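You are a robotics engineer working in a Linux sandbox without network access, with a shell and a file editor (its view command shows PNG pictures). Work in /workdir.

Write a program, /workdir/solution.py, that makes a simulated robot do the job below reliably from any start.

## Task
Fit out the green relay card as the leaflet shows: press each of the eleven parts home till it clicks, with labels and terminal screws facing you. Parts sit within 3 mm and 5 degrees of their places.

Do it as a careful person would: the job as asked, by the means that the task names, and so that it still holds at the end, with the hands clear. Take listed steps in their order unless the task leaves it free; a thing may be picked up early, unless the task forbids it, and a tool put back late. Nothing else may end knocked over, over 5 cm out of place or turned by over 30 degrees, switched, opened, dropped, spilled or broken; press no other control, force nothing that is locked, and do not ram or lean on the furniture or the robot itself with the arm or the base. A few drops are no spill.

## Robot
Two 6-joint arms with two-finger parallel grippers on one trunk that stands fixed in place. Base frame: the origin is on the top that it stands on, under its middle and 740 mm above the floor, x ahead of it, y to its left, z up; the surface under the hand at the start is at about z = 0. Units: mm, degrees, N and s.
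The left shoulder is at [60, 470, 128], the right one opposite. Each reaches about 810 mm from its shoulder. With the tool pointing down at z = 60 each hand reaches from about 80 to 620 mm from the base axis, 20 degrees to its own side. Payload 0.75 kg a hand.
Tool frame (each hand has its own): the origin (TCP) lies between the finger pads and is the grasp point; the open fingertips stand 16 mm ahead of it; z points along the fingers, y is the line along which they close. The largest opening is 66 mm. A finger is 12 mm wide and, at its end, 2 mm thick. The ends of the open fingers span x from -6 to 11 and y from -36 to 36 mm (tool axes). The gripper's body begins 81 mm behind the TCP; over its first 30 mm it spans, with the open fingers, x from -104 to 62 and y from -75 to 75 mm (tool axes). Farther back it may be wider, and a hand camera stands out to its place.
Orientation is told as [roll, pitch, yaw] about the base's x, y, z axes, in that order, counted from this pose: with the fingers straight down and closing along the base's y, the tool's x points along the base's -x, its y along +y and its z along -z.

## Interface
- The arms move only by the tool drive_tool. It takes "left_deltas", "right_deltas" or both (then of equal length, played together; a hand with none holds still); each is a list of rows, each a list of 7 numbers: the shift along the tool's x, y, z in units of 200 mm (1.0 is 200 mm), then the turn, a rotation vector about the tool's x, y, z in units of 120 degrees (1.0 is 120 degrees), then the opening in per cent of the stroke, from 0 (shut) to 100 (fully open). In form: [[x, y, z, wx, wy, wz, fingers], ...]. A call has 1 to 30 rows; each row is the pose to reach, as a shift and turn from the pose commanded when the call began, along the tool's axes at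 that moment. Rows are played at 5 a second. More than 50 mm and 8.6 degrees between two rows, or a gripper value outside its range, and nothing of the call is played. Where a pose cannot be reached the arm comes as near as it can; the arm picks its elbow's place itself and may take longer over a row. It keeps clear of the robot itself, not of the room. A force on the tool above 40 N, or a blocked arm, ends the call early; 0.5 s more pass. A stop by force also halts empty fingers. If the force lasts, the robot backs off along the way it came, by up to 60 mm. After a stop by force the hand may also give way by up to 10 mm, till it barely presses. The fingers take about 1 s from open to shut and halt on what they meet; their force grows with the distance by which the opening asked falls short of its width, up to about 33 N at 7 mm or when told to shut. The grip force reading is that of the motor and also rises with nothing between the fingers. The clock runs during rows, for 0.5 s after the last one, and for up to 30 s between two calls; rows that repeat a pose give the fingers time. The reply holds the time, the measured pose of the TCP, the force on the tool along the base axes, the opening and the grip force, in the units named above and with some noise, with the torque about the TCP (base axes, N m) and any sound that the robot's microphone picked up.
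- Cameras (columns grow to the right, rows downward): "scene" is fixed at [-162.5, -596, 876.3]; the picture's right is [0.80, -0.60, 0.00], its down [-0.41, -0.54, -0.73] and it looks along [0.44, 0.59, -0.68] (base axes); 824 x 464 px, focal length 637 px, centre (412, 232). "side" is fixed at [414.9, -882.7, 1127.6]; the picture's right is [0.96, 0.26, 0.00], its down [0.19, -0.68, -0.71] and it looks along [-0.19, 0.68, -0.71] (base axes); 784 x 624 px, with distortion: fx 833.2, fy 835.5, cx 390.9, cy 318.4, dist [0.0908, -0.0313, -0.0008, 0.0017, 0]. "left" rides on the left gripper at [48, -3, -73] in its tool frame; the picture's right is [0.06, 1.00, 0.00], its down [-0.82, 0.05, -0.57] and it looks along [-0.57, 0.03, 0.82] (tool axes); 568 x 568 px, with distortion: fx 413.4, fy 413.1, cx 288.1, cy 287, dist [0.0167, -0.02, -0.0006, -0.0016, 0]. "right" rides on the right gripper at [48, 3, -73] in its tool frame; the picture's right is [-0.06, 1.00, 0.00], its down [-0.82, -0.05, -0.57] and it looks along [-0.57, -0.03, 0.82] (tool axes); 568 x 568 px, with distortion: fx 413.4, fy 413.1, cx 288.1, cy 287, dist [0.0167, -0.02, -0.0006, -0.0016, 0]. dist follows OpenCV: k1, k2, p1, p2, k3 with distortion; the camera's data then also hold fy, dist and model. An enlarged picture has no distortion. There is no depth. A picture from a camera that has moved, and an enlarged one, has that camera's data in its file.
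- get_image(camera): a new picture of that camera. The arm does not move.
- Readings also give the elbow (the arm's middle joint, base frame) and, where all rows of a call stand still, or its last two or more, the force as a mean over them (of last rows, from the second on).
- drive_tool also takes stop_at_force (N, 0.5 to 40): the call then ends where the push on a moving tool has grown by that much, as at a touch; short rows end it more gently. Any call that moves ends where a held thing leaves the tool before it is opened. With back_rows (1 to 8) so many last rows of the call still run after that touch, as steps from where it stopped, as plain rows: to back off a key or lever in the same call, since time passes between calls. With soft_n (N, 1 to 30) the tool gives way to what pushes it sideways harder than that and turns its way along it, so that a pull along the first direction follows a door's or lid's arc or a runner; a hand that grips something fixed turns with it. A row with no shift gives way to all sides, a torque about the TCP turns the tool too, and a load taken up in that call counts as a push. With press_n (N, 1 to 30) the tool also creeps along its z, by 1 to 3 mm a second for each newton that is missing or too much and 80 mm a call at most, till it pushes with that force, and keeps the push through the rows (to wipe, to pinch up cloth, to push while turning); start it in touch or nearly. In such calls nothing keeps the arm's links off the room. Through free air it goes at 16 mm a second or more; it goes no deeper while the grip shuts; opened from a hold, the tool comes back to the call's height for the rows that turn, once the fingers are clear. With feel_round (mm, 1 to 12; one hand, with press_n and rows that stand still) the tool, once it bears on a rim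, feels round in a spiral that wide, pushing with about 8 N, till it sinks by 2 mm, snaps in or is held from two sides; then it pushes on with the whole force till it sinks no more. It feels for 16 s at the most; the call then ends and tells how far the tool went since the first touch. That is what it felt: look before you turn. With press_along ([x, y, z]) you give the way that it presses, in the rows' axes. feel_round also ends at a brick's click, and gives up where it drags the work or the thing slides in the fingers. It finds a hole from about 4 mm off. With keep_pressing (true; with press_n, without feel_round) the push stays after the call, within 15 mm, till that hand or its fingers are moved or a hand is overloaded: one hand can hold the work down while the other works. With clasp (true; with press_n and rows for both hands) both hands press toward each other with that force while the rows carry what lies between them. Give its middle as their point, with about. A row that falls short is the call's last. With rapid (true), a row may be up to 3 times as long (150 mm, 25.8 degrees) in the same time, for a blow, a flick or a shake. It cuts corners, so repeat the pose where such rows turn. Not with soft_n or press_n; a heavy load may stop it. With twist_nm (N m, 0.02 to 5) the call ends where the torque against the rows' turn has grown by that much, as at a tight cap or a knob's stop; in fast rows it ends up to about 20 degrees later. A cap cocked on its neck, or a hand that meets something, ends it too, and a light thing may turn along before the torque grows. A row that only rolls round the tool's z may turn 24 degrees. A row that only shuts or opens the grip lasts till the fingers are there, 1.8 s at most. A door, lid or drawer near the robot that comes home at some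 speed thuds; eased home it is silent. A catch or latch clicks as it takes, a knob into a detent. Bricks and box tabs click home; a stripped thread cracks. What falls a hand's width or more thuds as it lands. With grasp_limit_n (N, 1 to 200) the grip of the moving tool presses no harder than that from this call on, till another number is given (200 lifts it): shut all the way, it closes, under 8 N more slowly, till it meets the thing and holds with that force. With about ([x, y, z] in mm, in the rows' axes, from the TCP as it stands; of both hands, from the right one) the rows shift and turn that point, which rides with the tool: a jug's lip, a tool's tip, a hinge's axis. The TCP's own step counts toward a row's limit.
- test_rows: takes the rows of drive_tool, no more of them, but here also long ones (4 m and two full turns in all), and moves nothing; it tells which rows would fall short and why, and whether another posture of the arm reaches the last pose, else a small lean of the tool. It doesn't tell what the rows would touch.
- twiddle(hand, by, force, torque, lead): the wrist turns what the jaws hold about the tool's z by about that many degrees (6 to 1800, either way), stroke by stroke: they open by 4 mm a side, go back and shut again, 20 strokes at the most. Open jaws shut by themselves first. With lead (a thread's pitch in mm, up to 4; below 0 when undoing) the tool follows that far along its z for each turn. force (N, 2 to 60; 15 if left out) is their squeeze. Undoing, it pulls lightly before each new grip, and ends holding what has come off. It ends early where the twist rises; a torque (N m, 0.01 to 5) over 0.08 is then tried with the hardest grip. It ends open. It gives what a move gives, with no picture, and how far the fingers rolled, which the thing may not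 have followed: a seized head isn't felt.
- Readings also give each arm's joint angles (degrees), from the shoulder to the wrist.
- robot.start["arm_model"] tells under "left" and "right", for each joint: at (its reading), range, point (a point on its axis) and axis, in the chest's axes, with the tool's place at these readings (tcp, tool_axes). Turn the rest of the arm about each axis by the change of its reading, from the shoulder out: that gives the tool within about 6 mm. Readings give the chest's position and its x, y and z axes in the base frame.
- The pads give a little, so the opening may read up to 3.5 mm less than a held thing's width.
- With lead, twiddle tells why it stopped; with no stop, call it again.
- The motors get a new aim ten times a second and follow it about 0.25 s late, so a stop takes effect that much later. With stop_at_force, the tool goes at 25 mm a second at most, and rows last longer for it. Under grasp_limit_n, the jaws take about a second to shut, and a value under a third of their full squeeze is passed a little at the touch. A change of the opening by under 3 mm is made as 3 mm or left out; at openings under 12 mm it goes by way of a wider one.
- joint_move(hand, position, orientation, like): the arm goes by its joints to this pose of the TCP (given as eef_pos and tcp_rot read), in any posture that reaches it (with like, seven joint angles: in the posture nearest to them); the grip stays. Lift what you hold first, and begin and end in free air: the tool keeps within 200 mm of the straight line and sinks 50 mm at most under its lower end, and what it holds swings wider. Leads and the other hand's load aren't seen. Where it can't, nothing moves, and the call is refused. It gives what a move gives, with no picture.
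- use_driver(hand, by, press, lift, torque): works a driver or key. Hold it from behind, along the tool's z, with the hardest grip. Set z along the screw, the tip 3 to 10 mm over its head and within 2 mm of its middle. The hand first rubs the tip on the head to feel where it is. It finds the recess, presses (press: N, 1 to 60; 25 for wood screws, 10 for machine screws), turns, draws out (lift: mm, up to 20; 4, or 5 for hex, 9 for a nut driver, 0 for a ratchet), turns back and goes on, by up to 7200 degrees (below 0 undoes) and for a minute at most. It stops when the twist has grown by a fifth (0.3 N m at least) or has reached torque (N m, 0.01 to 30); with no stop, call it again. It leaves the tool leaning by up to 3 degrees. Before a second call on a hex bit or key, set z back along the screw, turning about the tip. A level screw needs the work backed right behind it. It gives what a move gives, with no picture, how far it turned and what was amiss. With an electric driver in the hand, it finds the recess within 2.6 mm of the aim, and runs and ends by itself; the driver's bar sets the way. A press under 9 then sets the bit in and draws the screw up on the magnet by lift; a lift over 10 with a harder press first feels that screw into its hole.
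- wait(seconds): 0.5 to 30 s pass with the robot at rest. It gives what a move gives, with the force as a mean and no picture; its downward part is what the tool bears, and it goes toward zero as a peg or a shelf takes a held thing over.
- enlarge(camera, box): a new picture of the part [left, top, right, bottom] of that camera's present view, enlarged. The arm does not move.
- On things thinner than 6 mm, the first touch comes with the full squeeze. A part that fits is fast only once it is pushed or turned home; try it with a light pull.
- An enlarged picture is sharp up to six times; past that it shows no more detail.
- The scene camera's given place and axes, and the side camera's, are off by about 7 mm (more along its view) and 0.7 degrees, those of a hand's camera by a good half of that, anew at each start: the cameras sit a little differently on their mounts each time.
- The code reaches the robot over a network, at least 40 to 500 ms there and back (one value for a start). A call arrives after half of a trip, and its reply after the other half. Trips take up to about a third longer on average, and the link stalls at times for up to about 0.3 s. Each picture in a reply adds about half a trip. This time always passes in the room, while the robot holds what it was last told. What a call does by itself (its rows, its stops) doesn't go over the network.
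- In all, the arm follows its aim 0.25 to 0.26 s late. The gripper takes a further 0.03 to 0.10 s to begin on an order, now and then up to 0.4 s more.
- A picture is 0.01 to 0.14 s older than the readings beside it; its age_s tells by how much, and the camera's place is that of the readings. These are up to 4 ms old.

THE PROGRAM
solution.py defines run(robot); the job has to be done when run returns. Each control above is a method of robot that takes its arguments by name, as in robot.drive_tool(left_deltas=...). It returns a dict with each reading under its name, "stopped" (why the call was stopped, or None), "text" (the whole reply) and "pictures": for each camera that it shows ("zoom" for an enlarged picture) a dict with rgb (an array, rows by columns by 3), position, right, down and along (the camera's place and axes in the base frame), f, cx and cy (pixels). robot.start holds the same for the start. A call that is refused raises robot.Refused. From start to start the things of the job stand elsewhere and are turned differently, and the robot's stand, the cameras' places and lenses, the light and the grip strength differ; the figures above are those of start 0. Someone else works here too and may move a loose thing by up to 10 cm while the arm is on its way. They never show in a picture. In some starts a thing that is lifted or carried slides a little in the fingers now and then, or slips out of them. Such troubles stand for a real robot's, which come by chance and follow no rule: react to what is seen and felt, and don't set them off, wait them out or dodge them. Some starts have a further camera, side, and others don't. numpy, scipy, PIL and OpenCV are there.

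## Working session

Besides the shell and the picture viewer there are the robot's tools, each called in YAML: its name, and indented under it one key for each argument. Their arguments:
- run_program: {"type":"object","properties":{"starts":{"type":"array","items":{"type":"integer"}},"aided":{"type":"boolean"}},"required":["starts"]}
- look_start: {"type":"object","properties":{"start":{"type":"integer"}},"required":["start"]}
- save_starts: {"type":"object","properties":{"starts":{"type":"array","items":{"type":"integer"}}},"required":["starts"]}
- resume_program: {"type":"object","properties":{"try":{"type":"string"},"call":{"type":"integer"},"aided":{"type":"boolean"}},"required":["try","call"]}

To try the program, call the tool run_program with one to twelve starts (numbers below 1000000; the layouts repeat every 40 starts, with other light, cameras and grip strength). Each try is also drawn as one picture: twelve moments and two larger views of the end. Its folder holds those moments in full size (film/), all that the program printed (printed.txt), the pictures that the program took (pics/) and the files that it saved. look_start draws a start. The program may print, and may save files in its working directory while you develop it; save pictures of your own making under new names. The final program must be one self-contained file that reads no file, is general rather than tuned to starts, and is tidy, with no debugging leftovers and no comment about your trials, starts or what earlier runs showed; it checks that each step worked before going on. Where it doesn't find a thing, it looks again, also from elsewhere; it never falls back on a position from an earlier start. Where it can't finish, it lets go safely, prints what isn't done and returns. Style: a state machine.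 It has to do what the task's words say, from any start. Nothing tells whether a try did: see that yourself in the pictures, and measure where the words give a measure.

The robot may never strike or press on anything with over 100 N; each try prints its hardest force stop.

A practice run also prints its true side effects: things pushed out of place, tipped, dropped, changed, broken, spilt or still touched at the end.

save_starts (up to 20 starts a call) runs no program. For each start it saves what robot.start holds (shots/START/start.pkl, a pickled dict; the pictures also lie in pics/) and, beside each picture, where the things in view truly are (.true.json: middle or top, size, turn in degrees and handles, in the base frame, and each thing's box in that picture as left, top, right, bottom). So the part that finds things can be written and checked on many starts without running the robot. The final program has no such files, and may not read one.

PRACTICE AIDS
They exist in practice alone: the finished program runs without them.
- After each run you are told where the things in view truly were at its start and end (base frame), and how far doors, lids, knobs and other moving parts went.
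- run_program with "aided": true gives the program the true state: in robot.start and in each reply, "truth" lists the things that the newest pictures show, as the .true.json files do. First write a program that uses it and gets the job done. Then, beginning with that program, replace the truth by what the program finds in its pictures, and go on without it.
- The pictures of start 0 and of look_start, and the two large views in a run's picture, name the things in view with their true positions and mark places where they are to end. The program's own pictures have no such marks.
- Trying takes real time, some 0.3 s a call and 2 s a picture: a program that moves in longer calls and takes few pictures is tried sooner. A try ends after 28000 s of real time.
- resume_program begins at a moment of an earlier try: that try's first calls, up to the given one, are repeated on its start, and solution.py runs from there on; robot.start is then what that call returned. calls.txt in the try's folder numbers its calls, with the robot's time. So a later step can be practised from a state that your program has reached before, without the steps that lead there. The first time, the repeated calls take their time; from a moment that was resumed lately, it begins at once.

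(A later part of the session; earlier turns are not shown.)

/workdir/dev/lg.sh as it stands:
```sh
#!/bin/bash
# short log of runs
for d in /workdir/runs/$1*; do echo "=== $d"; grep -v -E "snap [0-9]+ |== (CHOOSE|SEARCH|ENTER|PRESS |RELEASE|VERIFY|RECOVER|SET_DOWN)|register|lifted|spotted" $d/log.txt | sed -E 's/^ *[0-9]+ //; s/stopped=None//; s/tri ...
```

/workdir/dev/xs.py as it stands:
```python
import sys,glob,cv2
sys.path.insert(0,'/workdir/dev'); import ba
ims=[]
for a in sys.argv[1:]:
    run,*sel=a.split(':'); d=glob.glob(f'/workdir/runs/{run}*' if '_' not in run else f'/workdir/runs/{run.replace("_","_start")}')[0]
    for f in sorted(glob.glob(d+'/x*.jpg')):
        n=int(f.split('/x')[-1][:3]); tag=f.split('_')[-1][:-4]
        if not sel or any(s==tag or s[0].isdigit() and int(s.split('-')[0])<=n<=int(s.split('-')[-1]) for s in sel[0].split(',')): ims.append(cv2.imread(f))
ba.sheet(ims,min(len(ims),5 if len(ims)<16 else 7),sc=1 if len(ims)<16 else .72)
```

```bash
cd /workdir; rm -rf runs/025_start*/pics runs/025_start*/ck*; dev/lg.sh 026_start0 140 | grep -v "line up" | sed -n 14,260p
```

```text
#51   SOUND heard: snap
#51    press 15.00 [0.06 -0.02 -1.41] force=[1.40 -3.2 22.1] gap=22.80 
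#51 pressed True [-0.3 0.6 -0.4 | 0.4 -0.3 0.1]
#55 seat 0.87 [-0.0 -0.2 -0.2 | 0.0 -0.1 -0.1]
#55 == INSPECT red fuse
#57 inspect red fuse [0.85 0.62 0.57 0.53] [121.3 -8.1 0.0 | -110.4 30.3 109.4] moved=[3.5 0.05]
#57 == PICK red fuse
#57 move left 4.28 False [-16.4 0.0 7.2 | 115.7 0.0 137.9] 32.60 [82.2 159.0 1.8 | -118.7 11.5 124.0]
#59 pregrasp 0.88 [1.7 0.4 0.5 | 0.2 0.2 0.3]
#61 down [0.35 0.45 -1.77] to_table=True force=[0.30 -0.30 11.1]
#62 shut 17.80 33.60 [0.05 0.23 -1.74] width=18.60
#65 in hand 0.90 4 first=0.90 slip=[-0.4 0.1 -0.4 | -0.0 0.4 -0.2] gap=17.80
#66 set down [-0.54 -0.88 -0.98] force=[0.30 -0.20 1.10]
#69 == INSPECT red fuse
#71 inspect red fuse [0.86 0.59 0.55 0.50] [80.6 159.1 3.5 | -120.5 11.5 122.3] moved=[2.7 0.03]
#71 == PICK red fuse
#71 move left 3.58 True [-13.3 0.0 23.9 | 169.2 0.0 61.6] 32.60 [244.8 142.7 21.3 | 0.0 0.0 -89.8]
#73 pregrasp 0.95 [2.5 1.8 -2.0 | -0.2 -0.8 -0.3]
#75 down [-0.80 -0.04 -4.7] to_table=True force=[-1.50 8.5 21.3]
#76 shut 17.90 33.00 [-0.51 0.56 -4.7] width=18.60
#77 == CARRY red fuse
#80 in hand 0.56 29 first=0.56 slip=[-0.1 0.0 -0.0 | 0.0 0.3 0.0] gap=17.80
#83 enter [0.5 0.7 6.8 | 0.1 -0.4 -0.3] force=[-3.1 5.8 9.5]
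#84 rocked [1.0 0.4 4.8 | 0.2 -0.5 -0.3] force=[-0.20 -1.30 7.1] gap=17.80
#85 rocked [1.1 0.4 3.8 | 0.3 -0.7 -0.2] force=[-0.40 1.90 9.3] gap=17.80
#85 == BACK_OUT red fuse
#87 in hand 0.69 29 first=0.69 slip=[-0.8 0.1 -0.5 | 0.1 -3.1 -0.2] gap=17.80
#89 enter [0.7 0.5 6.0 | 0.4 -0.5 -0.2] force=[-2.9 6.4 11.8]
#90 rocked [0.5 0.5 3.7 | 0.6 -0.5 -0.2] force=[-2.0 1.90 10.1] gap=17.80
#91   SOUND heard: snap
#91 rocked [0.3 0.4 0.2 | 0.3 -0.2 0.3] force=[3.8 -6.2 2.6] gap=17.80
#91 pressed True [0.3 0.4 0.2 | 0.3 -0.2 0.3]
#95 seat 0.73 [-0.1 0.2 0.1 | 0.9 1.5 -0.0]
#95 == INSPECT beige fuse
#98 inspect beige fuse [0.86 0.58 0.52 0.44] [152.8 -154.5 -0.3 | 51.5 78.5 -51.9] moved=[4.2 0.06]
#98 == PICK beige fuse
#98 move right 4.03 False [-16.5 0.0 15.3 | 0.0 90.0 0.0] 32.60 [403.5 -263.6 1.8 | -103.4 34.6 108.1]
#100 pregrasp 0.91 [3.4 -1.3 1.5 | 0.7 0.6 -0.2]
#102 down [-0.49 -1.61 -1.59] to_table=True force=[-1.00 -1.10 13.1]
#103 shut 17.90 33.20 [-2.0 -2.2 -1.54] width=18.60
#107 in hand 0.89 4 first=0.89 slip=[1.5 -0.2 0.5 | 0.1 -1.9 -0.1] gap=17.80
#108 set down [-0.65 0.19 0.61] force=[1.70 0.70 1.40]
#111 == INSPECT beige fuse
#113 inspect beige fuse [0.81 0.75 0.67 0.44] [403.3 -266.2 0.4 | -105.9 35.8 106.4] moved=[3.2 0.04]
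#115 inspect beige fuse [0.81 0.61 0.54 0.43] [404.7 -267.3 0.7 | -99.2 32.8 109.2] moved=[2.3 0.11]
#115 == PICK beige fuse
#115 move right 3.32 True [-13.9 0.0 25.0 | 171.7 0.0 54.1] 32.60 [244.9 116.7 21.3 | 0.0 -0.0 90.2]
#118 pregrasp 0.92 [1.3 3.7 1.6 | -3.4 -3.0 0.8]
#120 down [0.36 -1.81 -2.7] to_table=True force=[-3.3 -0.70 8.9]
#121 shut 17.90 32.90 [0.66 -0.52 -2.7] width=18.60
#122 == CARRY beige fuse
#124 in hand 0.64 29 first=0.62 slip=[1.0 0.1 -1.5 | 0.0 -1.4 -0.0] gap=17.80
#127 enter [0.7 0.7 7.6 | 0.2 -0.5 0.2] force=[-1.80 -5.6 10.4]
#128 rocked [-0.9 0.9 5.2 | 0.5 -0.3 -0.3] force=[-0.30 1.80 7.5] gap=17.80
#129 rocked [-1.0 1.0 4.9 | 0.7 -0.4 -0.3] force=[-0.30 -2.3 9.4] gap=17.80
#129 == BACK_OUT beige fuse
#131 in hand 0.51 29 first=0.51 slip=[-0.0 0.0 0.0 | 0.1 0.1 -0.2] gap=17.80
#134 enter [1.2 0.9 7.4 | -0.2 -0.6 0.1] force=[-0.90 -3.4 9.6]
#135 rocked [0.8 1.2 6.9 | -0.1 -0.9 -0.0] force=[1.20 1.40 9.0] gap=17.80
#135 == BACK_OUT beige fuse
#137 in hand 0.48 29 first=0.48 slip=[0.1 -0.0 0.0 | -0.0 0.1 -0.1] gap=17.80
#141 enter [2.4 0.7 8.3 | -0.1 -0.1 0.0] force=[-2.5 -4.4 6.0]
#142 rocked [2.5 1.1 6.0 | 0.2 -0.2 0.0] force=[1.00 2.8 8.2] gap=17.80
#142 == BACK_OUT beige fuse
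#144 in hand 0.63 29 first=0.63 slip=[-0.6 0.0 -0.4 | -0.0 -2.4 0.0] gap=17.80
#148 enter [1.0 0.8 6.3 | -0.0 -0.2 0.5] force=[-1.20 -0.90 4.8]
#149 rocked [1.4 0.8 4.6 | 0.1 -0.3 0.3] force=[-0.80 -0.40 8.7] gap=17.80
#150 rocked [1.8 0.8 4.1 | 0.3 -0.5 0.1] force=[0.20 2.8 7.7] gap=17.80
#150 == BACK_OUT beige fuse
#152 in hand 0.64 29 first=0.64 slip=[-0.0 -0.0 -0.0 | -0.0 -0.6 0.0] gap=17.80
#155 enter [1.5 0.5 6.9 | 0.1 -0.3 0.1] force=[-1.20 -5.0 6.9]
#156 rocked [1.6 0.7 5.1 | 0.5 -0.3 -0.0] force=[-0.50 -2.0 7.2] gap=17.80
#157 rocked [1.3 0.6 4.2 | 0.8 -0.3 -0.0] force=[-0.70 -1.20 9.9] gap=17.80
#157 == BACK_OUT beige fuse
#158 TROUBLE it does not go into its socket
#160 set down [0.07 -0.60 -4.1] force=[0.20 -0.80 5.0]
#163 == INSPECT beige fuse
#165 inspect beige fuse [0.89 0.66 0.63 0.44] [70.3 201.4 2.2 | -80.4 59.5 82.0] moved=[13.2 1.56]
#165 == PICK beige fuse
#165 move left 4.05 False [-16.5 0.0 8.3 | 127.3 0.0 127.3] 32.60 [82.1 156.4 1.8 | -98.9 40.0 103.3]
#168 pregrasp 0.90 [1.7 -2.4 -0.5 | -0.3 -0.4 0.3]
#170 down [0.84 1.05 -0.43] to_table=False force=[0.40 -0.70 1.90]
#171 shut 17.80 33.50 [1.32 -0.26 0.31] width=18.60
#174 in hand 0.91 4 first=0.91 slip=[-1.3 0.2 -0.9 | 0.1 -0.9 -0.6] gap=17.80
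#175 set down [0.24 0.46 -0.53] force=[-0.90 -0.20 5.7]
#178 == INSPECT beige fuse
#180 inspect beige fuse [0.87 0.62 0.55 0.46] [78.9 154.4 3.9 | -100.8 40.7 102.2] moved=[3.8 0.03]
#180 == PICK beige fuse
#180 move left 3.60 True [-12.5 0.0 24.7 | 169.2 0.0 61.6] 32.60 [244.9 116.7 21.3 | 0.0 0.0 -89.8]
#182 pregrasp 0.94 [2.2 1.9 -2.2 | -0.5 -0.5 -0.6]
#185 down [1.64 -0.04 -5.1] to_table=True force=[-3.8 12.6 23.5]
#186 shut 17.90 7.20 [0.52 0.01 -5.4] width=18.60
#187 == CARRY beige fuse
#190 in hand 0.55 29 first=0.55 slip=[0.0 0.0 -0.0 | 0.2 -0.6 -0.4] gap=17.70
#194 enter [2.0 0.5 7.1 | 0.1 -1.0 -0.1] force=[-3.4 5.8 7.7]
#195 rocked [2.4 0.6 6.2 | -0.1 -1.8 0.3] force=[0.20 -1.20 7.8] gap=17.70
#195 == BACK_OUT beige fuse
#197 in hand 0.82 29 first=0.72 slip=[-0.7 -0.2 -4.8 | 0.1 -8.3 0.1] gap=17.70
#199 in hand 0.89 4 first=0.86 slip=[-0.5 -0.5 -0.2 | -0.5 -1.6 -0.6] gap=17.70
#201 enter [3.2 2.2 9.9 | -0.1 -1.7 0.7] force=[-1.80 4.1 12.2]
#202 rocked [3.6 2.8 10.0 | -0.3 -2.3 0.8] force=[-0.80 2.6 8.4] gap=17.70
#202 == BACK_OUT beige fuse
#204 in hand 0.87 4 first=0.86 slip=[0.5 0.2 0.8 | -0.5 2.7 -0.2] gap=17.70
#206 in hand 0.84 4 first=0.84 slip=[-0.2 0.1 -0.1 | -0.5 -0.9 -0.3] gap=17.70
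#209 enter [0.2 1.0 9.0 | -0.0 -1.2 0.2] force=[-1.10 4.9 10.4]
#210 rocked [0.3 0.7 7.5 | -0.4 -1.9 0.7] force=[0.50 -2.4 6.2] gap=17.70
#210 == BACK_OUT beige fuse
#212 in hand 0.90 4 first=0.88 slip=[-1.3 0.2 -0.8 | -0.7 -5.5 -0.1] gap=17.70
#212 TROUBLE it has slid too far in the fingers
#214 set down [0.42 2.2 -2.7] force=[-2.5 0.20 8.4]
#217 == INSPECT beige fuse
#219 inspect beige fuse [0.95 0.64 0.52 0.52] [345.9 267.3 3.2 | 106.0 35.4 -106.3] moved=[2.3 0.06]
#219 == PICK beige fuse
#219 move left 4.81 True [-14.9 0.0 22.2 | 163.1 0.0 76.1] 32.60 [244.9 116.7 21.3 | 0.0 0.0 -89.8]
#221 pregrasp 0.94 [0.1 -0.0 0.3 | 0.1 -0.3 -0.1]
#226 down [-0.76 0.78 -3.6] to_table=True force=[-3.7 -0.40 11.5]
#227 shut 17.90 32.90 [-0.69 0.62 -3.7] width=18.60
#228 == CARRY beige fuse
#230 in hand 0.81 4 first=0.81 slip=[0.1 0.1 0.1 | 0.1 0.4 -0.3] gap=17.80
#235 enter [0.3 0.8 6.4 | 0.1 -1.5 0.4] force=[1.10 0.60 8.4]
#236 rocked [0.0 0.5 5.0 | -0.2 -2.4 1.0] force=[1.50 -3.1 7.1] gap=17.80
#237 rocked [-0.2 0.8 4.1 | -0.3 -3.3 1.6] force=[1.40 -3.1 9.0] gap=17.80
#237 == BACK_OUT beige fuse
#239 in hand 0.82 4 first=0.81 slip=[0.1 0.2 0.2 | -0.1 0.3 -0.2] gap=17.80
#241 enter [1.9 3.5 6.8 | 0.7 -1.4 0.5] force=[-1.00 2.3 7.6]
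#242 rocked [2.1 3.3 6.6 | 0.4 -2.6 1.3] force=[-0.20 2.3 11.6] gap=17.80
#242 == BACK_OUT beige fuse
#244 in hand 0.81 4 first=0.81 slip=[0.0 -0.0 0.0 | -0.1 0.1 0.1] gap=17.80
#248 enter [0.3 0.7 5.3 | 0.5 -1.0 -0.1] force=[-4.0 7.2 9.3]
#249 rocked [0.9 0.5 3.4 | 0.4 -2.0 0.3] force=[0.40 -2.3 7.5] gap=17.80
#250   SOUND heard: snap
#250 rocked [0.7 0.6 0.2 | -0.0 -2.7 0.6] force=[-1.00 -2.5 7.6] gap=17.80
#250 pressed True [0.7 0.6 0.2 | -0.0 -2.7 0.6]
#254 seat 0.98 [-0.2 -0.1 0.9 | -0.8 -0.8 -0.3]
#254 == INSPECT fuse cover
#256 inspect fuse cover [0.86 0.75 0.75 0.48] [369.5 115.4 1.2 | 0.3 -0.2 -149.4] moved=[2.1 0.01]
#256 == PICK fuse cover
#256 move left 0.15 True [3.5 0.0 34.3 | 0.0 180.0 0.0] 46.60 [244.9 129.7 16.0 | 0.0 0.0 -89.8]
#259 pregrasp 0.96 [0.6 -0.8 0.9 | 0.3 0.1 -0.2]
#261 down [-0.36 1.14 -1.18] to_table=False force=[-0.40 -0.10 0.50]
#262 shut 32.10 33.70 [-0.09 1.31 -0.98] width=32.60
#263 == CARRY fuse cover
#265 in hand 0.81 4 first=0.81 slip=[1.1 0.1 0.0 | -0.3 0.2 -0.4] gap=32.10
#267 enter [1.4 0.8 13.2 | -0.2 -0.5 0.3] force=[-0.90 1.40 10.3]
#268 rocked [0.7 -0.2 8.5 | -0.6 -0.6 0.1] force=[0.90 -1.10 -0.10] gap=32.10
#269 rocked [0.3 -0.0 4.4 | -0.9 -0.7 0.1] force=[0.20 -0.80 1.00] gap=32.10
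#270    press 11.00 [0.16 0.43 -2.4] force=[0.50 0.00 13.3] gap=32.10 
#271   SOUND heard: snap
#271    press 16.00 [0.36 0.55 -3.5] force=[-0.40 0.00 21.2] gap=32.20 
#271 pressed True [-0.1 0.0 0.8 | -1.5 -1.0 0.1]
#275 seat 0.95 [-0.4 0.1 1.4 | 0.1 0.3 0.1]
#275 == INSPECT relay
#277 inspect relay [0.78 0.51 0.48 0.46] [193.1 389.1 0.3 | 0.1 -0.4 -32.0] moved=[1.09 0.01]
#277 == PICK relay
#277 move left 0.28 True [4.9 0.0 43.1 | 0.0 -175.0 0.0] 41.50 [302.8 154.9 20.0 | 0.0 0.0 -89.8]
#279 pregrasp 0.89 [0.9 -1.6 0.1 | -0.8 -0.2 0.2]
#281 down [0.18 1.70 -0.41] to_table=False force=[0.00 -0.40 1.70]
#282 shut 27.00 32.90 [0.47 1.49 0.38] width=27.50
#283 == CARRY relay
#285 in hand 0.73 29 first=0.73 slip=[0.2 0.5 -0.3 | -1.2 1.2 0.3] gap=27.00
#289 enter [0.2 0.1 3.4 | -0.3 -0.4 0.0] force=[0.10 -1.00 1.80]
#290 rocked [0.4 -0.4 0.6 | -0.8 -0.7 -0.2] force=[-0.40 0.10 6.8] gap=26.90
#291   SOUND heard: snap
#291    press 21.00 [0.51 0.42 -1.62] force=[1.00 1.10 33.1] gap=26.90 
#291 pressed True [0.4 -0.0 -1.0 | -0.9 -1.2 -0.0]
#295 seat 0.84 [0.8 -0.2 -0.5 | -0.3 -0.7 0.0]
#295 == INSPECT relay
#297 inspect relay [0.78 0.51 0.47 0.44] [161.9 249.3 0.3 | -0.0 -0.5 98.9] moved=[0.84 0.02]
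#297 == PICK relay
#297 move left 0.26 True [-4.9 0.0 43.1 | 179.8 0.0 7.9] 41.50 [303.0 96.9 20.0 | 0.0 0.0 -89.8]
#299 pregrasp 0.88 [-0.2 -0.5 -0.4 | -0.9 1.4 -0.0]
#302 down [0.53 1.69 -1.50] to_table=False force=[0.30 -0.10 2.0]
#303 shut 27.00 33.10 [0.68 1.26 -0.64] width=27.50
#304 == CARRY relay
#307 in hand 0.81 4 first=0.81 slip=[0.0 0.3 -1.1 | -0.7 -0.0 0.1] gap=27.00
#310 enter [0.7 -0.7 6.0 | -0.3 -0.5 0.1] force=[-1.70 1.90 8.3]
#311 rocked [-0.7 0.7 1.3 | -0.7 -0.6 0.1] force=[0.70 1.00 3.4] gap=26.90
#312   SOUND heard: snap
#312    press 21.00 [-0.08 -0.45 -1.94] force=[2.9 -2.5 21.6] gap=26.80 
#312 pressed True [0.0 0.4 -0.6 | -1.0 -0.9 0.1]
#316 seat 0.91 [-0.5 -0.1 -0.6 | -0.1 0.3 0.1]
#316 == INSPECT relay
#318 inspect relay [0.84 0.58 0.57 0.49] [405.1 374.7 1.4 | 0.1 -0.2 -79.1] moved=[5.8 0.16]
#318 == PICK relay
#318 move left 0.22 True [2.0 0.0 43.7 | 0.0 175.0 0.0] 41.50 [303.4 -19.1 20.0 | 0.0 0.0 -89.8]
#320 pregrasp 0.86 [1.1 -2.2 0.0 | -1.2 -0.1 -0.1]
#322 down [-0.97 1.12 0.54] to_table=False force=[0.00 -0.50 1.30]
#323 shut 26.80 33.10 [-0.31 1.25 1.34] width=27.50
#324 == CARRY relay
#326 in hand 0.76 4 first=0.76 slip=[1.4 0.1 -1.5 | -0.3 1.5 -0.3] gap=26.80
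#329 enter [-0.3 -0.2 2.1 | -0.3 -0.1 0.1] force=[0.70 -1.30 0.80]
#330 rocked [0.3 0.3 1.2 | -0.5 -0.5 -0.0] force=[-1.10 1.70 6.8] gap=26.80
#331    press 21.00 [0.21 0.44 -0.47] force=[0.30 0.80 23.3] gap=26.80 
#332   SOUND heard: snap
#332    press 26.00 [0.21 0.40 -1.16] force=[1.20 -1.90 29.8] gap=26.80 
#332 pressed True [0.4 0.1 0.0 | -1.1 -1.1 0.1]
#336 seat 0.75 [0.2 -0.2 0.1 | -0.3 0.0 -0.2]
#336 == INSPECT timer module
#338 inspect timer module [0.88 0.66 0.51 0.51] [338.8 339.9 0.7 | -0.1 -0.2 84.3] moved=[1.36 0.00]
#338 == PICK timer module
#338 move left 0.27 True [-2.2 0.0 45.5 | 0.0 180.0 0.0] 41.50 [303.2 38.9 20.0 | 0.0 0.0 -89.8]
#340 pregrasp 0.93 [-0.1 -0.8 0.9 | -0.2 0.1 0.0]
#342 down [-0.63 1.32 -0.90] to_table=False force=[1.10 0.40 1.80]
#343 shut 26.80 33.10 [-0.46 1.51 -0.19] width=27.50
#344 == CARRY timer module
#347 in hand 0.90 4 first=0.90 slip=[-0.2 -0.1 -0.4 | 0.3 -0.1 -0.3] gap=26.80
#350 enter [0.5 0.1 5.5 | -0.3 -0.3 0.3] force=[-1.10 1.80 4.4]
#351 rocked [0.2 0.2 0.8 | -0.6 -0.5 0.2] force=[1.50 -1.00 6.2] gap=26.80
#352   SOUND heard: snap
#352    press 21.00 [0.14 0.55 -1.04] force=[3.0 -3.0 27.9] gap=26.80 
#352 pressed True [0.2 0.3 -0.1 | -0.6 -1.1 0.3]
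#356 seat 0.93 [0.2 0.1 -0.5 | -0.1 -0.2 0.3]
#356 == INSPECT grey terminal block
#359 inspect grey terminal block [0.89 0.67 0.62 0.61] [236.9 -206.5 4.6 | -0.0 -1.1 -156.6] moved=[5.7 0.04]
#359 == PICK grey terminal block
#359 move right 0.40 True [-3.5 0.0 35.2 | 180.0 0.0 -0.0] 28.60 [183.2 2.5 18.7 | 0.0 0.0 -89.8]
#361 pregrasp 0.75 [0.8 4.5 -2.5 | 0.6 -1.3 -0.1]
#365 down [0.60 -0.39 -1.14] to_table=False force=[0.30 0.50 1.20]
#366 shut 13.80 32.80 [0.49 -0.53 -0.71] width=14.60
#367 == CARRY grey terminal block
#369 in hand 0.87 29 first=0.65 slip=[5.3 -0.0 0.4 | 0.1 1.3 0.3] gap=13.80
#374 enter [-1.9 0.2 9.1 | 0.7 0.4 -0.0] force=[-0.10 -2.4 13.2]
#375 rocked [0.3 0.8 2.1 | 1.3 -0.2 -0.2] force=[1.20 0.90 4.5] gap=13.80
#376   SOUND heard: snap
#376    press 15.00 [-0.16 0.45 -1.82] force=[1.70 2.5 23.2] gap=13.80 
#376 pressed True [-0.3 1.0 0.2 | 2.0 0.1 -0.2]
#380 seat 0.78 [0.4 0.6 1.4 | 2.7 0.7 0.2]
#380 == INSPECT green terminal block
#382 inspect green terminal block [0.88 0.58 0.56 0.54] [142.5 -108.4 9.2 | 50.5 -91.5 -93.1] moved=[3.4 0.01]
#382 == PICK green terminal block
#382 move left 2.83 False [0.0 16.7 18.6 | 83.7 -83.7 58.6] 34.00 [356.6 369.7 -0.5 | 5.0 -67.8 -158.4]
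#385 pregrasp 0.96 [0.4 2.2 -1.4 | -0.5 -0.7 -0.4]
#389 down [0.04 0.63 -1.73] to_table=False force=[0.50 -0.20 0.90]
#390 shut 19.10 33.10 [0.08 0.43 -0.74] width=20.00
#393 in hand 0.91 4 first=0.91 slip=[-0.2 0.1 -0.2 | -0.1 0.4 -0.5] gap=19.10
#394 set down [-0.18 2.2 -3.5] force=[-5.2 -1.10 17.9]
#397 == INSPECT green terminal block
#399 inspect green terminal block [0.91 0.54 0.44 0.42] [356.6 368.0 3.1 | 5.2 -67.4 -158.7] moved=[3.6 0.02]
#399 == PICK green terminal block
#399 move left 0.93 True [0.0 7.3 34.9 | 124.7 -124.7 5.4] 34.00 [182.9 87.5 18.7 | 0.0 0.0 -89.8]
#401 pregrasp 0.95 [0.6 0.5 -0.2 | -0.0 0.2 0.2]
#403 down [-0.75 1.16 0.91] to_table=False force=[0.70 -0.10 1.70]
#404 shut 19.20 32.90 [0.25 0.95 2.2] width=20.00
#405 == CARRY green terminal block
#407 in hand 0.67 29 first=0.66 slip=[-0.2 0.2 -0.1 | -0.5 0.6 0.4] gap=19.20
#412 enter [3.3 2.1 14.9 | 0.4 -2.2 0.4] force=[-2.4 9.2 25.7]
#413 rocked [4.0 0.6 14.0 | 0.4 -3.3 0.8] force=[-1.80 7.4 20.6] gap=19.20
```

```bash
cd /workdir && python dev/xs.py 026_0:held && grep "snap.*held" runs/026_start0/log.txt | awk '{printf "%s:%s ",$4,$2}'
```

```text
3:#46 7:#65 10:#80 11:#87 15:#107 19:#124 20:#131 21:#137 22:#144 23:#152 26:#174 29:#190 30:#197 31:#199 32:#204 33:#206 34:#212 37:#230 38:#239 39:#244 43:#265 47:#285 51:#307 55:#326 59:#347 63:#369 67:#393 70:#407 71:#415 72:#424 73:#426 74:#434 78:#457 79:#464 87:#512 90:#529 91:#540 92:#542 93:#552 94:#554 95:#563 96:#565 97:#573 98:#575 
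```

View /workdir/v/a.png

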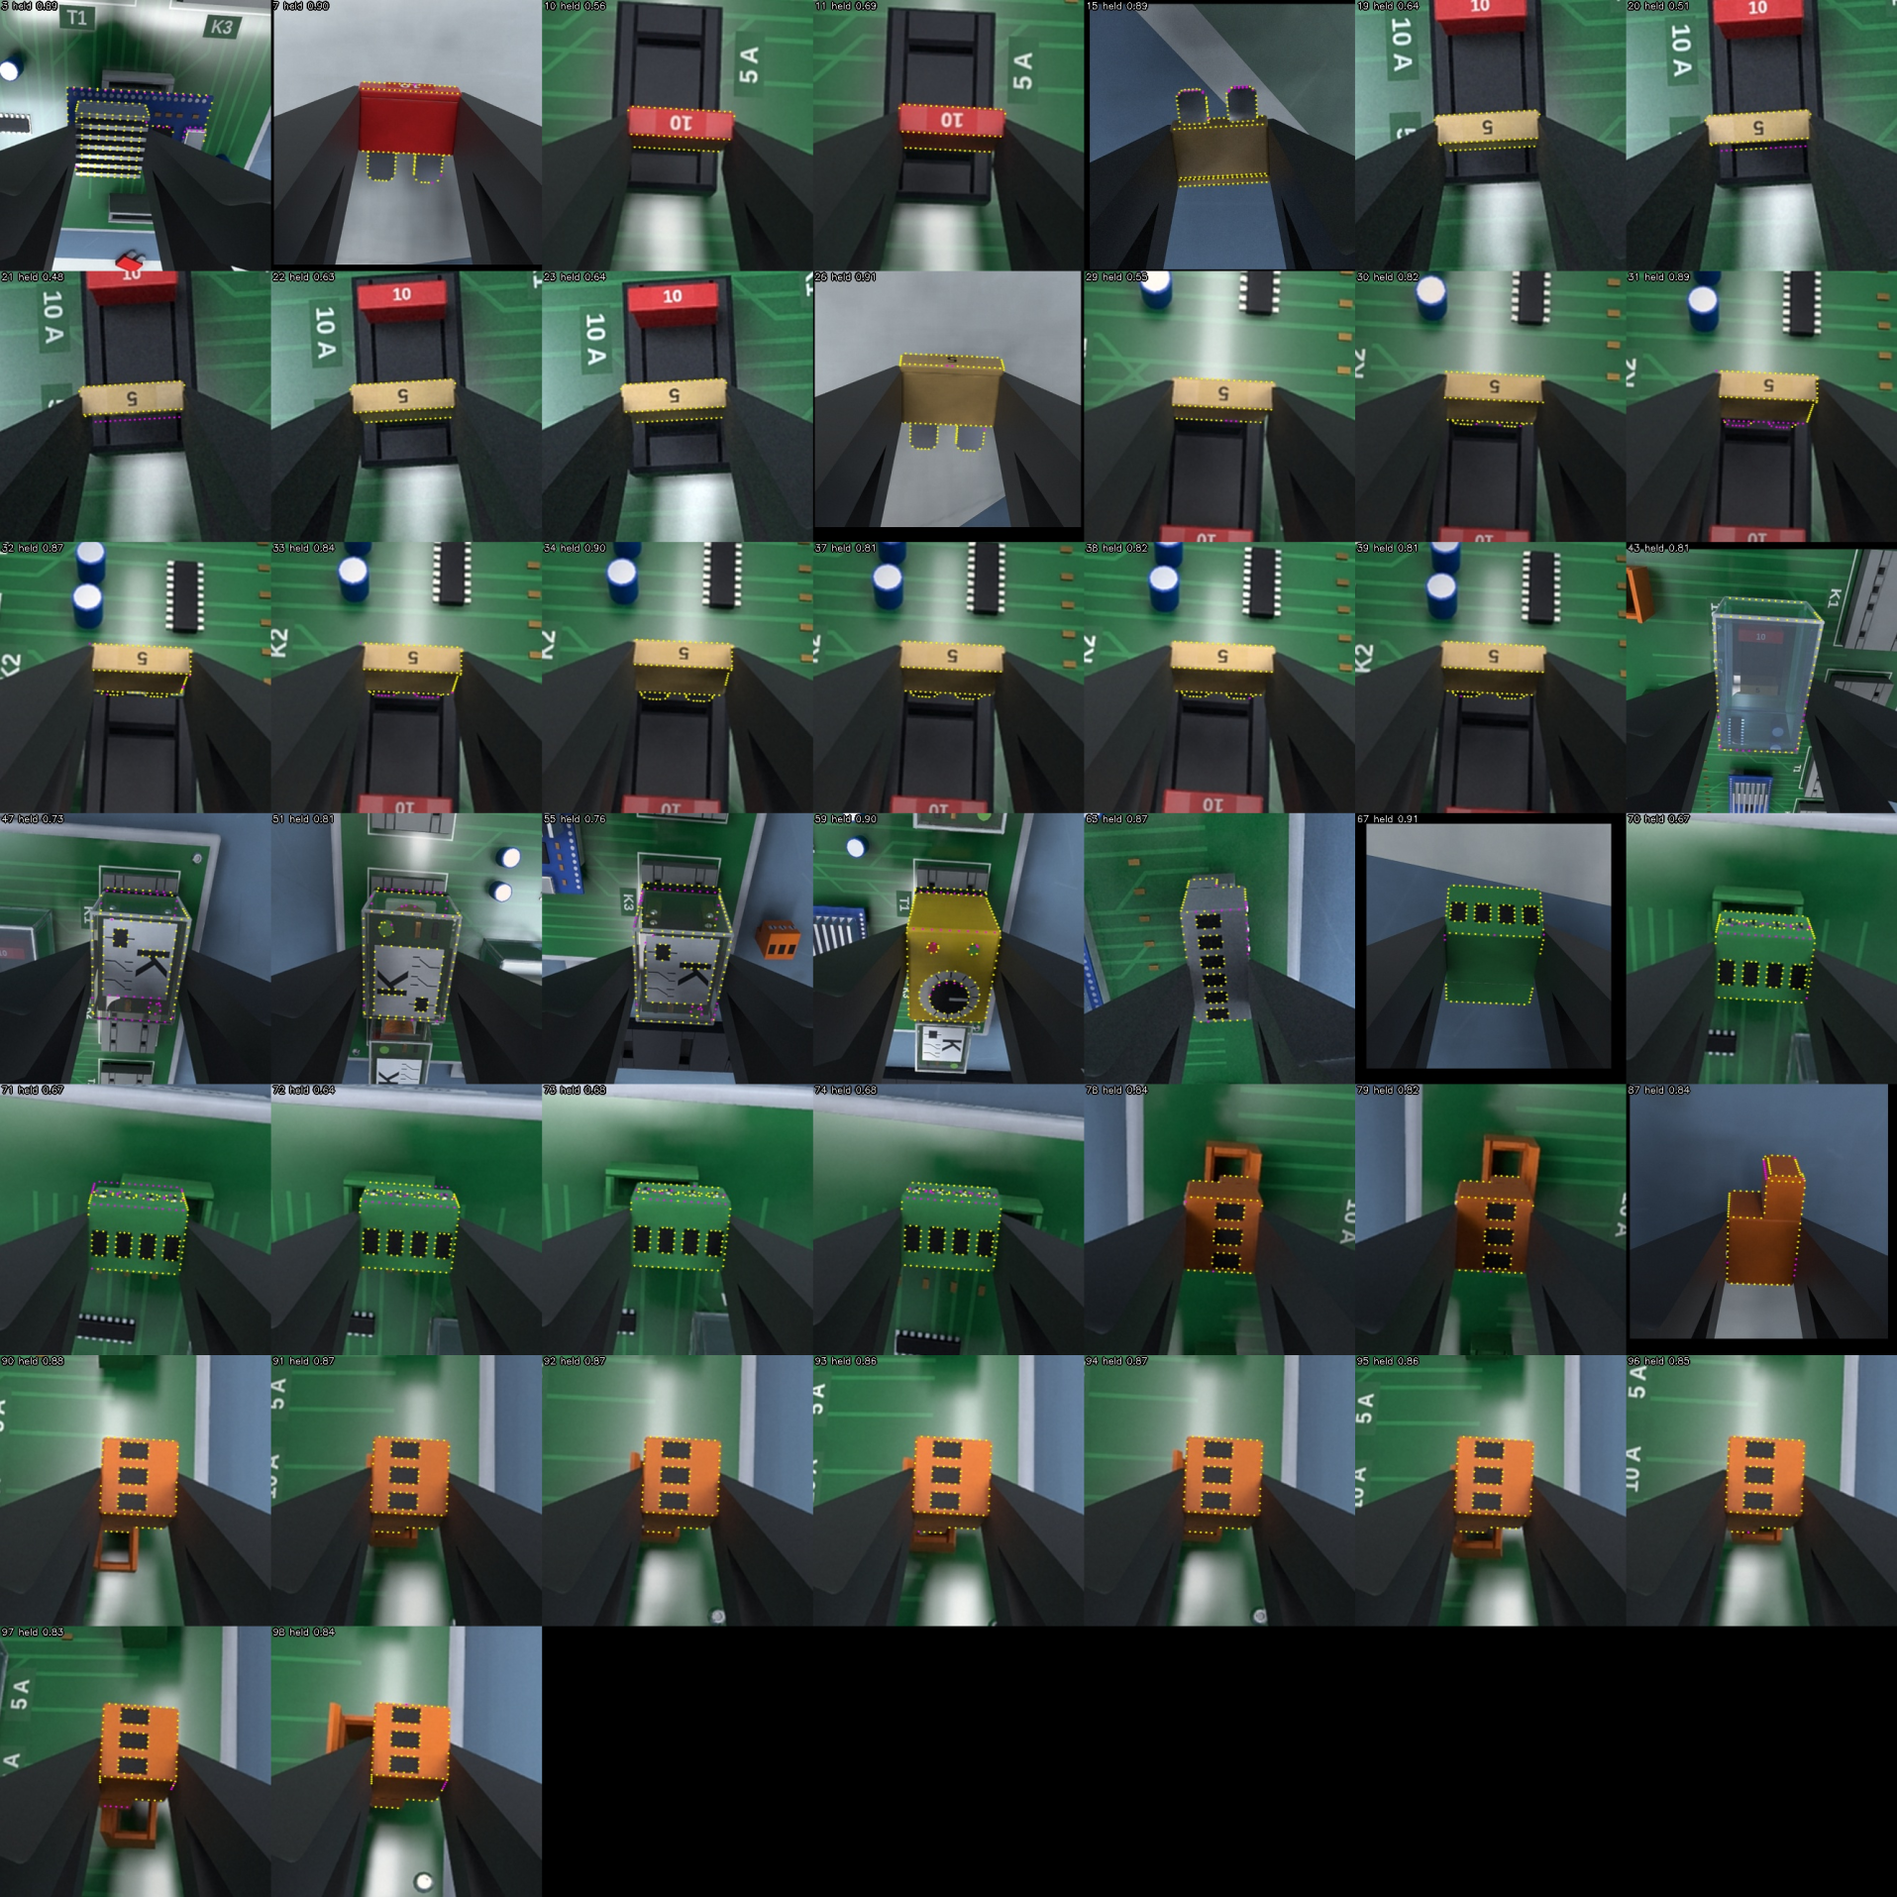

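```bash
cd /workdir && grep -E "^ *[0-9]+ #(40[5-9]|4[1-9][0-9]|5[0-5][0-9]) " runs/026_start0/log.txt | grep -v -E "snap [0-9]+ |== (CHOOSE|SEARCH|ENTER|PRESS |RELEASE|VERIFY|RECOVER|SET_DOWN|BACK|INSP|PICK|CARRY)|lifted" | sed -E 's/^ *[0-9]+ //; s/stopped=None//; s/trim=\[0.00 0.00 0.00\] //; s/support=[0-9.]+//' | cut -c1-130
```

```text
#407 register q=0.77  tool=[-0.1 0.0 -0.2 | -0.1 -0.1 -0.0]
#407 in hand 0.67 29 first=0.66 slip=[-0.2 0.2 -0.1 | -0.5 0.6 0.4] gap=19.20
#408    line up [-1.91 -0.17 -4.2] force=[-0.10 0.60 8.6]
#409    line up [-1.92 -0.06 -4.2] force=[-1.20 3.3 7.2]
#410    line up [-1.98 0.03 -4.2] trim=[-1.34 -0.08 -3.0] force=[-0.80 3.7 12.4]
#411    line up [-1.93 1.96 -4.1] trim=[-2.7 -0.09 -5.9] force=[-0.30 3.5 15.4]
#412 enter [3.3 2.1 14.9 | 0.4 -2.2 0.4] force=[-2.4 9.2 25.7]
#413 rocked [4.0 0.6 14.0 | 0.4 -3.3 0.8] force=[-1.80 7.4 20.6] gap=19.20
#415 register q=0.75  tool=[0.0 -0.4 0.1 | 0.1 -0.0 0.0]
#415 in hand 0.67 29 first=0.68 slip=[0.1 0.2 -0.3 | -0.8 0.3 -0.1] gap=19.20
#416    line up [3.3 6.5 2.2] trim=[-4.1 0.61 -8.8] force=[-0.40 0.30 4.0]
#417    line up [3.3 5.1 2.3] trim=[-4.1 0.61 -8.8] force=[0.60 -2.3 -1.30]
#418    line up [2.2 0.90 3.2] trim=[-1.74 4.7 -7.3] force=[0.90 -4.3 -0.90]
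#419    line up [2.00 -0.41 3.2] trim=[0.18 6.8 -5.3] force=[-0.50 -5.3 0.80]
#420 enter [-0.2 -1.8 7.7 | -0.4 -1.2 -0.6] force=[-1.60 -0.70 5.0]
#421 rocked [-0.4 -3.3 4.6 | -0.7 -2.5 -0.9] force=[0.80 -7.5 1.30] gap=19.20
#422 rocked [0.4 -3.2 2.0 | -0.9 -4.1 -1.0] force=[2.1 -8.2 8.1] gap=19.20
#424 register q=0.75  tool=[-0.2 0.1 -0.2 | -0.1 -0.0 -0.0]
#424 in hand 0.64 29 first=0.64 slip=[-1.0 -0.0 -0.2 | 0.2 -2.5 -0.1] gap=19.20
#426 register q=0.76  tool=[0.2 0.2 0.0 | -0.0 -0.0 -0.0]
#426 in hand 0.68 29 first=0.61 slip=[-1.3 -0.0 0.0 | 0.1 -3.1 -0.1] gap=19.20
#427    line up [-3.7 -4.9 -3.6] trim=[1.64 7.0 -3.1] force=[-1.30 5.3 8.2]
#428    line up [-3.7 -4.8 -3.6] trim=[1.64 7.0 -3.1] force=[-2.2 4.7 8.8]
#429    line up [-3.8 -4.0 -3.6] trim=[-0.94 3.6 -5.6] force=[-1.40 6.3 13.9]
#430    line up [-3.9 -1.76 -3.5] trim=[-3.5 0.51 -8.2] force=[-0.30 7.2 15.9]
#431 enter [4.8 3.8 14.4 | 0.6 -2.4 1.4] force=[-1.60 10.8 25.8]
#432 rocked [9.4 3.3 14.4 | 0.7 -4.0 2.1] force=[2.9 1.10 19.7] gap=19.40
#434 register q=0.72  tool=[0.1 -0.2 0.2 | 0.0 0.1 0.0]
#434 in hand 0.68 29 first=0.68 slip=[-0.3 0.1 -0.0 | -0.5 -0.4 0.2] gap=19.40
#435    line up [4.9 8.2 2.6] trim=[-6.3 -1.52 -10.7] force=[-1.50 1.50 3.6]
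#436    line up [4.2 6.2 2.6] trim=[-6.3 -1.52 -10.7] force=[0.50 -2.0 -1.10]
#437    line up [1.20 -0.15 2.1] trim=[-3.1 3.5 -8.9] force=[0.60 -1.10 -1.90]
#438    line up [0.60 -2.0 3.0] trim=[-1.16 5.6 -7.2] force=[-0.90 1.00 1.20]
#439 enter [0.5 -0.7 6.7 | -0.1 -1.0 -0.3] force=[-0.10 -1.70 2.7]
#440 rocked [0.3 -0.7 1.2 | -0.2 -2.2 -0.3] force=[1.70 -2.3 4.9] gap=19.20
#441   SOUND heard: snap
#441    press 15.00 [-0.07 0.05 -1.20] force=[1.90 -2.6 25.2] gap=19.40 
#441 pressed True [0.9 -0.9 0.0 | -0.4 -3.6 0.0]
#445 register q=0.71  tool=[-0.2 -0.3 -0.2 | 0.1 0.0 0.1]
#445 seat 0.72 [-0.1 -0.8 1.6 | -0.4 0.3 0.0]
#447 register q=0.89  tool=[-0.0 0.8 -0.7 | -0.2 -0.1 0.1]
#447 inspect orange terminal block [0.87 0.69 0.69 0.65] [359.4 -32.5 1.8 | 0.5 0.2 -175.8] moved=[0.51 0.02]
#447 move left 0.73 True [6.3 0.0 34.4 | 0.0 -170.0 0.0] 28.60 [182.7 152.5 18.7 | 0.0 0.0 -89.8]
#449 pregrasp 0.89 [-0.3 -1.7 0.6 | -0.0 -0.1 -0.4]
#450    line up [-0.11 -2.1 -2.2] force=[0.80 -1.80 1.40]
#451    line up [0.58 -1.84 -0.96] force=[-3.1 6.0 0.60]
#452    line up [-0.40 0.40 -1.14] trim=[0.17 -1.38 -1.09] force=[-3.5 6.8 -0.40]
#453 down [0.24 0.33 -0.11] to_table=False force=[-0.80 1.90 0.90]
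#454 shut 13.80 32.80 [0.17 0.24 0.01] width=14.60
#457 register q=0.84  tool=[0.4 -0.1 0.3 | -0.1 0.3 -0.1]
#457 in hand 0.84 4 first=0.84 slip=[-0.0 -0.0 -0.0 | 0.0 -0.1 -0.1] gap=13.80
#458    line up [-1.02 0.41 -1.21] force=[0.70 -1.00 1.80]
#459    line up [-0.98 -0.73 -0.57] force=[-0.60 3.1 0.00]
#460    line up [-0.53 -0.26 -0.65] trim=[-0.70 -0.11 -0.62] force=[-0.20 1.40 -0.10]
#461 enter [1.3 0.9 10.5 | -0.1 -0.5 0.3] force=[0.00 1.70 15.9]
#462 rocked [1.5 0.8 10.4 | -0.3 -1.0 0.5] force=[-0.70 1.60 8.7] gap=13.80
#464 register q=0.82  tool=[-0.2 -0.0 0.0 | -0.0 -0.0 0.0]
#464 in hand 0.82 4 first=0.82 slip=[-0.0 -0.0 -0.0 | 0.0 -0.1 -0.1] gap=13.80
#465    line up [0.03 0.81 -2.0] trim=[-0.70 -0.11 -0.62] force=[-0.20 3.0 -0.80]
#466    line up [0.03 0.90 -1.94] trim=[-0.70 -0.11 -0.62] force=[-0.20 0.10 1.10]
#467 enter [-0.4 0.0 9.2 | -0.1 -0.7 0.1] force=[-1.70 6.3 13.0]
#468 rocked [-0.9 -0.4 4.4 | -0.5 -1.0 0.1] force=[1.20 -1.00 0.20] gap=13.80
#469 rocked [-0.4 -0.5 3.3 | -0.6 -1.4 0.2] force=[1.10 0.40 11.7] gap=13.80
#470   SOUND heard: snap
#470    press 15.00 [0.46 -0.15 -1.28] force=[-0.20 1.10 24.8] gap=13.80 
#470 pressed True [-0.1 -0.2 2.1 | -0.9 -2.0 0.4]
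#474 register q=0.90  tool=[0.4 -0.3 0.2 | 0.4 0.0 0.0]
#474 seat 0.88 [-0.6 -0.4 3.6 | -0.2 0.3 -0.0]
#476 register q=0.87  tool=[0.2 -0.2 -0.3 | -0.0 0.4 -0.1]
#476 inspect orange terminal block [0.84 0.63 0.59 0.55] [182.3 155.5 22.3 | 0.2 0.4 -90.0] moved=[2.4 0.00]
#476 move left 0.43 True [3.5 0.0 35.2 | 0.0 180.0 0.0] 28.60 [182.7 152.5 18.7 | 0.0 0.0 -89.8]
#478 pregrasp 0.58 [1.8 4.4 11.5 | 3.3 -3.0 -2.1]
#479    line up [-1.30 1.64 -1.95] force=[0.70 -0.40 0.30]
#480    line up [-1.19 1.32 -1.66] force=[0.50 -0.10 0.60]
#481    line up [-0.24 -1.04 0.18] trim=[-0.87 1.04 -1.26] force=[0.40 -0.70 0.80]
#482 down [-0.20 -0.89 -0.50] to_table=False force=[0.50 -0.90 1.80]
#483 shut 0.00 25.90 [0.09 -0.60 0.65] width=14.60
#484 TROUBLE the fingers did not get hold of it
#486 register q=0.88  tool=[0.0 0.3 -0.6 | -0.2 0.3 -0.1]
#486 inspect orange terminal block [0.82 0.64 0.59 0.56] [182.3 156.7 23.4 | 0.4 0.9 -90.2] moved=[1.54 0.01]
#486 move left 0.58 True [0.0 5.8 34.0 | 127.3 -127.3 0.0] 29.00 [182.7 152.5 18.7 | 0.0 0.0 -89.8]
#488 pregrasp 0.53 [-0.7 1.1 -0.7 | -0.2 -0.5 0.7]
#489    line up [-1.24 0.08 -2.2] force=[-0.60 -0.20 1.60]
#490    line up [-1.14 -0.14 -1.96] force=[0.20 -0.30 1.60]
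#491 down [-0.51 0.41 -2.2] to_table=False force=[0.20 -0.70 1.70]
#492 shut 14.00 33.00 [3.5 4.7 -2.1] width=15.00
#493   SOUND heard: pop
#494 TROUBLE the hand was stopped on its way: stopped in row 8 (left hand): the held thing left the tool; the commanded pose is no
#498 spotted orange terminal block 0.66 [134.3 81.2 7.5 | 87.1 55.8 -87.2]
#500 register q=0.73  tool=[-1.9 -1.9 -1.6 | 0.5 -1.9 0.1]
#500 inspect orange terminal block [0.82 0.60 0.55 0.52] [135.2 79.1 8.2 | 88.6 55.9 -84.8] moved=[2.4 0.04]
#500 move left 3.32 False [-16.5 0.0 19.7 | 0.0 90.0 0.0] 28.60 [439.5 350.4 7.5 | -65.4 71.7 65.4]
#502 pregrasp 0.82 [-0.3 2.9 1.6 | -0.5 0.1 -0.2]
#503    line up [-0.27 3.0 -6.7] force=[0.20 -0.80 0.30]
#504    line up [-0.05 2.0 -5.7] force=[-0.20 0.50 0.90]
#505    line up [-0.04 1.91 -1.49] trim=[-0.11 1.76 -4.3] force=[0.20 -0.40 1.20]
#506    line up [-0.05 1.82 -1.28] trim=[-0.14 3.1 -6.9] force=[-1.10 2.0 0.60]
#507 down [0.03 0.12 0.50] to_table=False force=[-1.00 -0.40 2.0]
#508 shut 13.80 32.40 [0.01 -0.77 2.0] width=14.60
#512 in hand 0.84 4 first=0.83 slip=[-0.3 -0.3 0.2 | 1.0 -1.3 -0.9] gap=13.80
#513 set down [-1.69 4.2 -4.4] force=[-0.90 -0.90 6.8]
#518 register q=0.00  tool=[-0.0 -0.0 -0.0 | 0.0 0.0 -0.0]
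#518 inspect orange terminal block [0.92 0.66 0.58 0.55] [440.0 344.1 11.0 | -65.7 70.9 66.0] moved=[4.2 0.03]
#518 move left 2.84 True [-13.3 0.0 26.6 | 169.2 0.0 61.6] 28.60 [182.7 152.5 18.7 | 0.0 0.0 -89.8]
#520 pregrasp 0.96 [1.6 2.4 -0.1 | -0.3 -0.2 -0.4]
#521    line up [0.52 3.0 -2.2] force=[-1.30 0.20 1.60]
#522    line up [-1.64 2.3 -2.4] force=[-1.50 -0.20 0.20]
#523    line up [-1.12 0.56 -1.76] trim=[-0.39 1.86 -1.60] force=[3.7 0.50 -0.40]
#524 down [-0.94 1.20 -1.51] to_table=False force=[0.70 0.30 1.70]
#525 shut 13.80 32.20 [-0.36 1.20 -0.20] width=14.60
#529 register q=0.86  tool=[-0.0 -1.0 0.6 | 0.1 0.3 -0.2]
#529 in hand 0.88 4 first=0.88 slip=[-0.3 0.0 -0.1 | 0.1 -0.0 -0.2] gap=13.80
#530    line up [-1.17 3.7 -5.7] force=[0.70 -0.20 2.6]
#531    line up [-1.42 2.1 -3.7] force=[0.40 0.10 0.60]
#532    line up [0.21 2.1 -1.43] trim=[-0.91 2.0 -3.3] force=[0.70 -0.10 0.80]
#533    line up [-1.27 2.7 -1.90] trim=[-1.33 3.5 -5.1] force=[-1.90 0.80 -1.00]
#534 enter [0.2 0.1 4.0 | 0.3 -1.2 0.2] force=[-0.20 -5.1 2.4]
#535 rocked [1.0 -0.1 3.5 | 1.0 -2.7 -0.1] force=[-2.4 1.50 10.8] gap=13.80
#536    press 15.00 [-0.46 0.05 0.08] force=[-2.1 -3.0 23.5] gap=13.80 
#537    press 20.00 [-1.12 0.15 0.13] force=[-3.2 -4.3 30.1] gap=13.80 
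#538    press 24.00 [-0.48 0.14 0.76] force=[-3.2 5.7 4.3] gap=13.80 stopped=stopped in row 2 (left hand): the force on the tool p
#538 pressed False [2.0 0.6 4.2 | 3.8 -5.6 -0.3]
#540 register q=0.88  tool=[-0.6 1.3 -1.1 | 0.3 -0.3 0.2]
#540 in hand 0.87 4 first=0.87 slip=[-0.2 0.0 -0.1 | -0.2 -0.6 0.2] gap=13.80
#542 register q=0.94  tool=[0.1 -0.6 0.4 | 0.3 0.4 -0.2]
#542 in hand 0.87 4 first=0.87 slip=[0.0 0.0 0.0 | -0.0 -0.0 -0.1] gap=13.80
#543    line up [-0.59 2.1 -1.79] trim=[-1.70 5.1 -6.3] force=[-0.50 0.00 1.60]
#544    line up [-0.64 1.17 -0.97] trim=[-1.70 5.1 -6.3] force=[0.90 -1.20 -0.20]
#545    line up [-0.20 0.10 -0.13] trim=[-2.1 6.3 -7.2] force=[0.90 -0.90 0.20]
#546 enter [1.3 -0.7 8.6 | 0.9 -1.8 -0.3] force=[-4.7 15.8 20.6]
#547 rocked [1.2 -1.4 4.4 | 1.4 -2.7 -0.1] force=[1.60 -7.4 3.3] gap=13.80
#548 rocked [1.6 -1.6 3.5 | 1.9 -4.0 -0.2] force=[-1.70 -1.80 11.7] gap=13.80
#549    press 15.00 [-0.79 -0.16 0.10] force=[-5.3 6.7 33.8] gap=13.80 
#550    press 20.00 [-1.27 -0.37 0.26] force=[-6.2 -0.30 35.8] gap=13.80 
#550 pressed False [2.8 -1.8 3.8 | 4.3 -5.9 -0.4]
#552 register q=0.84  tool=[1.0 2.2 -1.1 | 0.1 -0.4 0.4]
#552 in hand 0.86 4 first=0.86 slip=[0.0 0.0 -0.0 | -0.1 -0.2 0.1] gap=13.80
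#554 register q=0.93  tool=[-0.2 -1.2 0.8 | 0.3 0.2 -0.2]
#554 in hand 0.87 4 first=0.87 slip=[0.0 0.0 -0.0 | -0.0 -0.0 -0.0] gap=13.80
#555    line up [-0.36 1.31 -1.56] trim=[-2.1 6.3 -7.2] force=[-0.10 0.50 1.10]
#556    line up [-0.27 0.81 -0.64] trim=[-2.1 6.3 -7.2] force=[-0.20 0.30 0.30]
#557 enter [1.8 -0.4 9.2 | 1.1 -2.0 -0.6] force=[-6.2 15.6 19.0]
#558 rocked [0.9 -1.6 5.0 | 1.5 -2.8 -0.6] force=[1.60 -12.2 0.60] gap=13.80
#559 rocked [1.2 -1.7 3.9 | 1.9 -4.0 -0.3] force=[5.1 -14.4 2.4] gap=13.80
```

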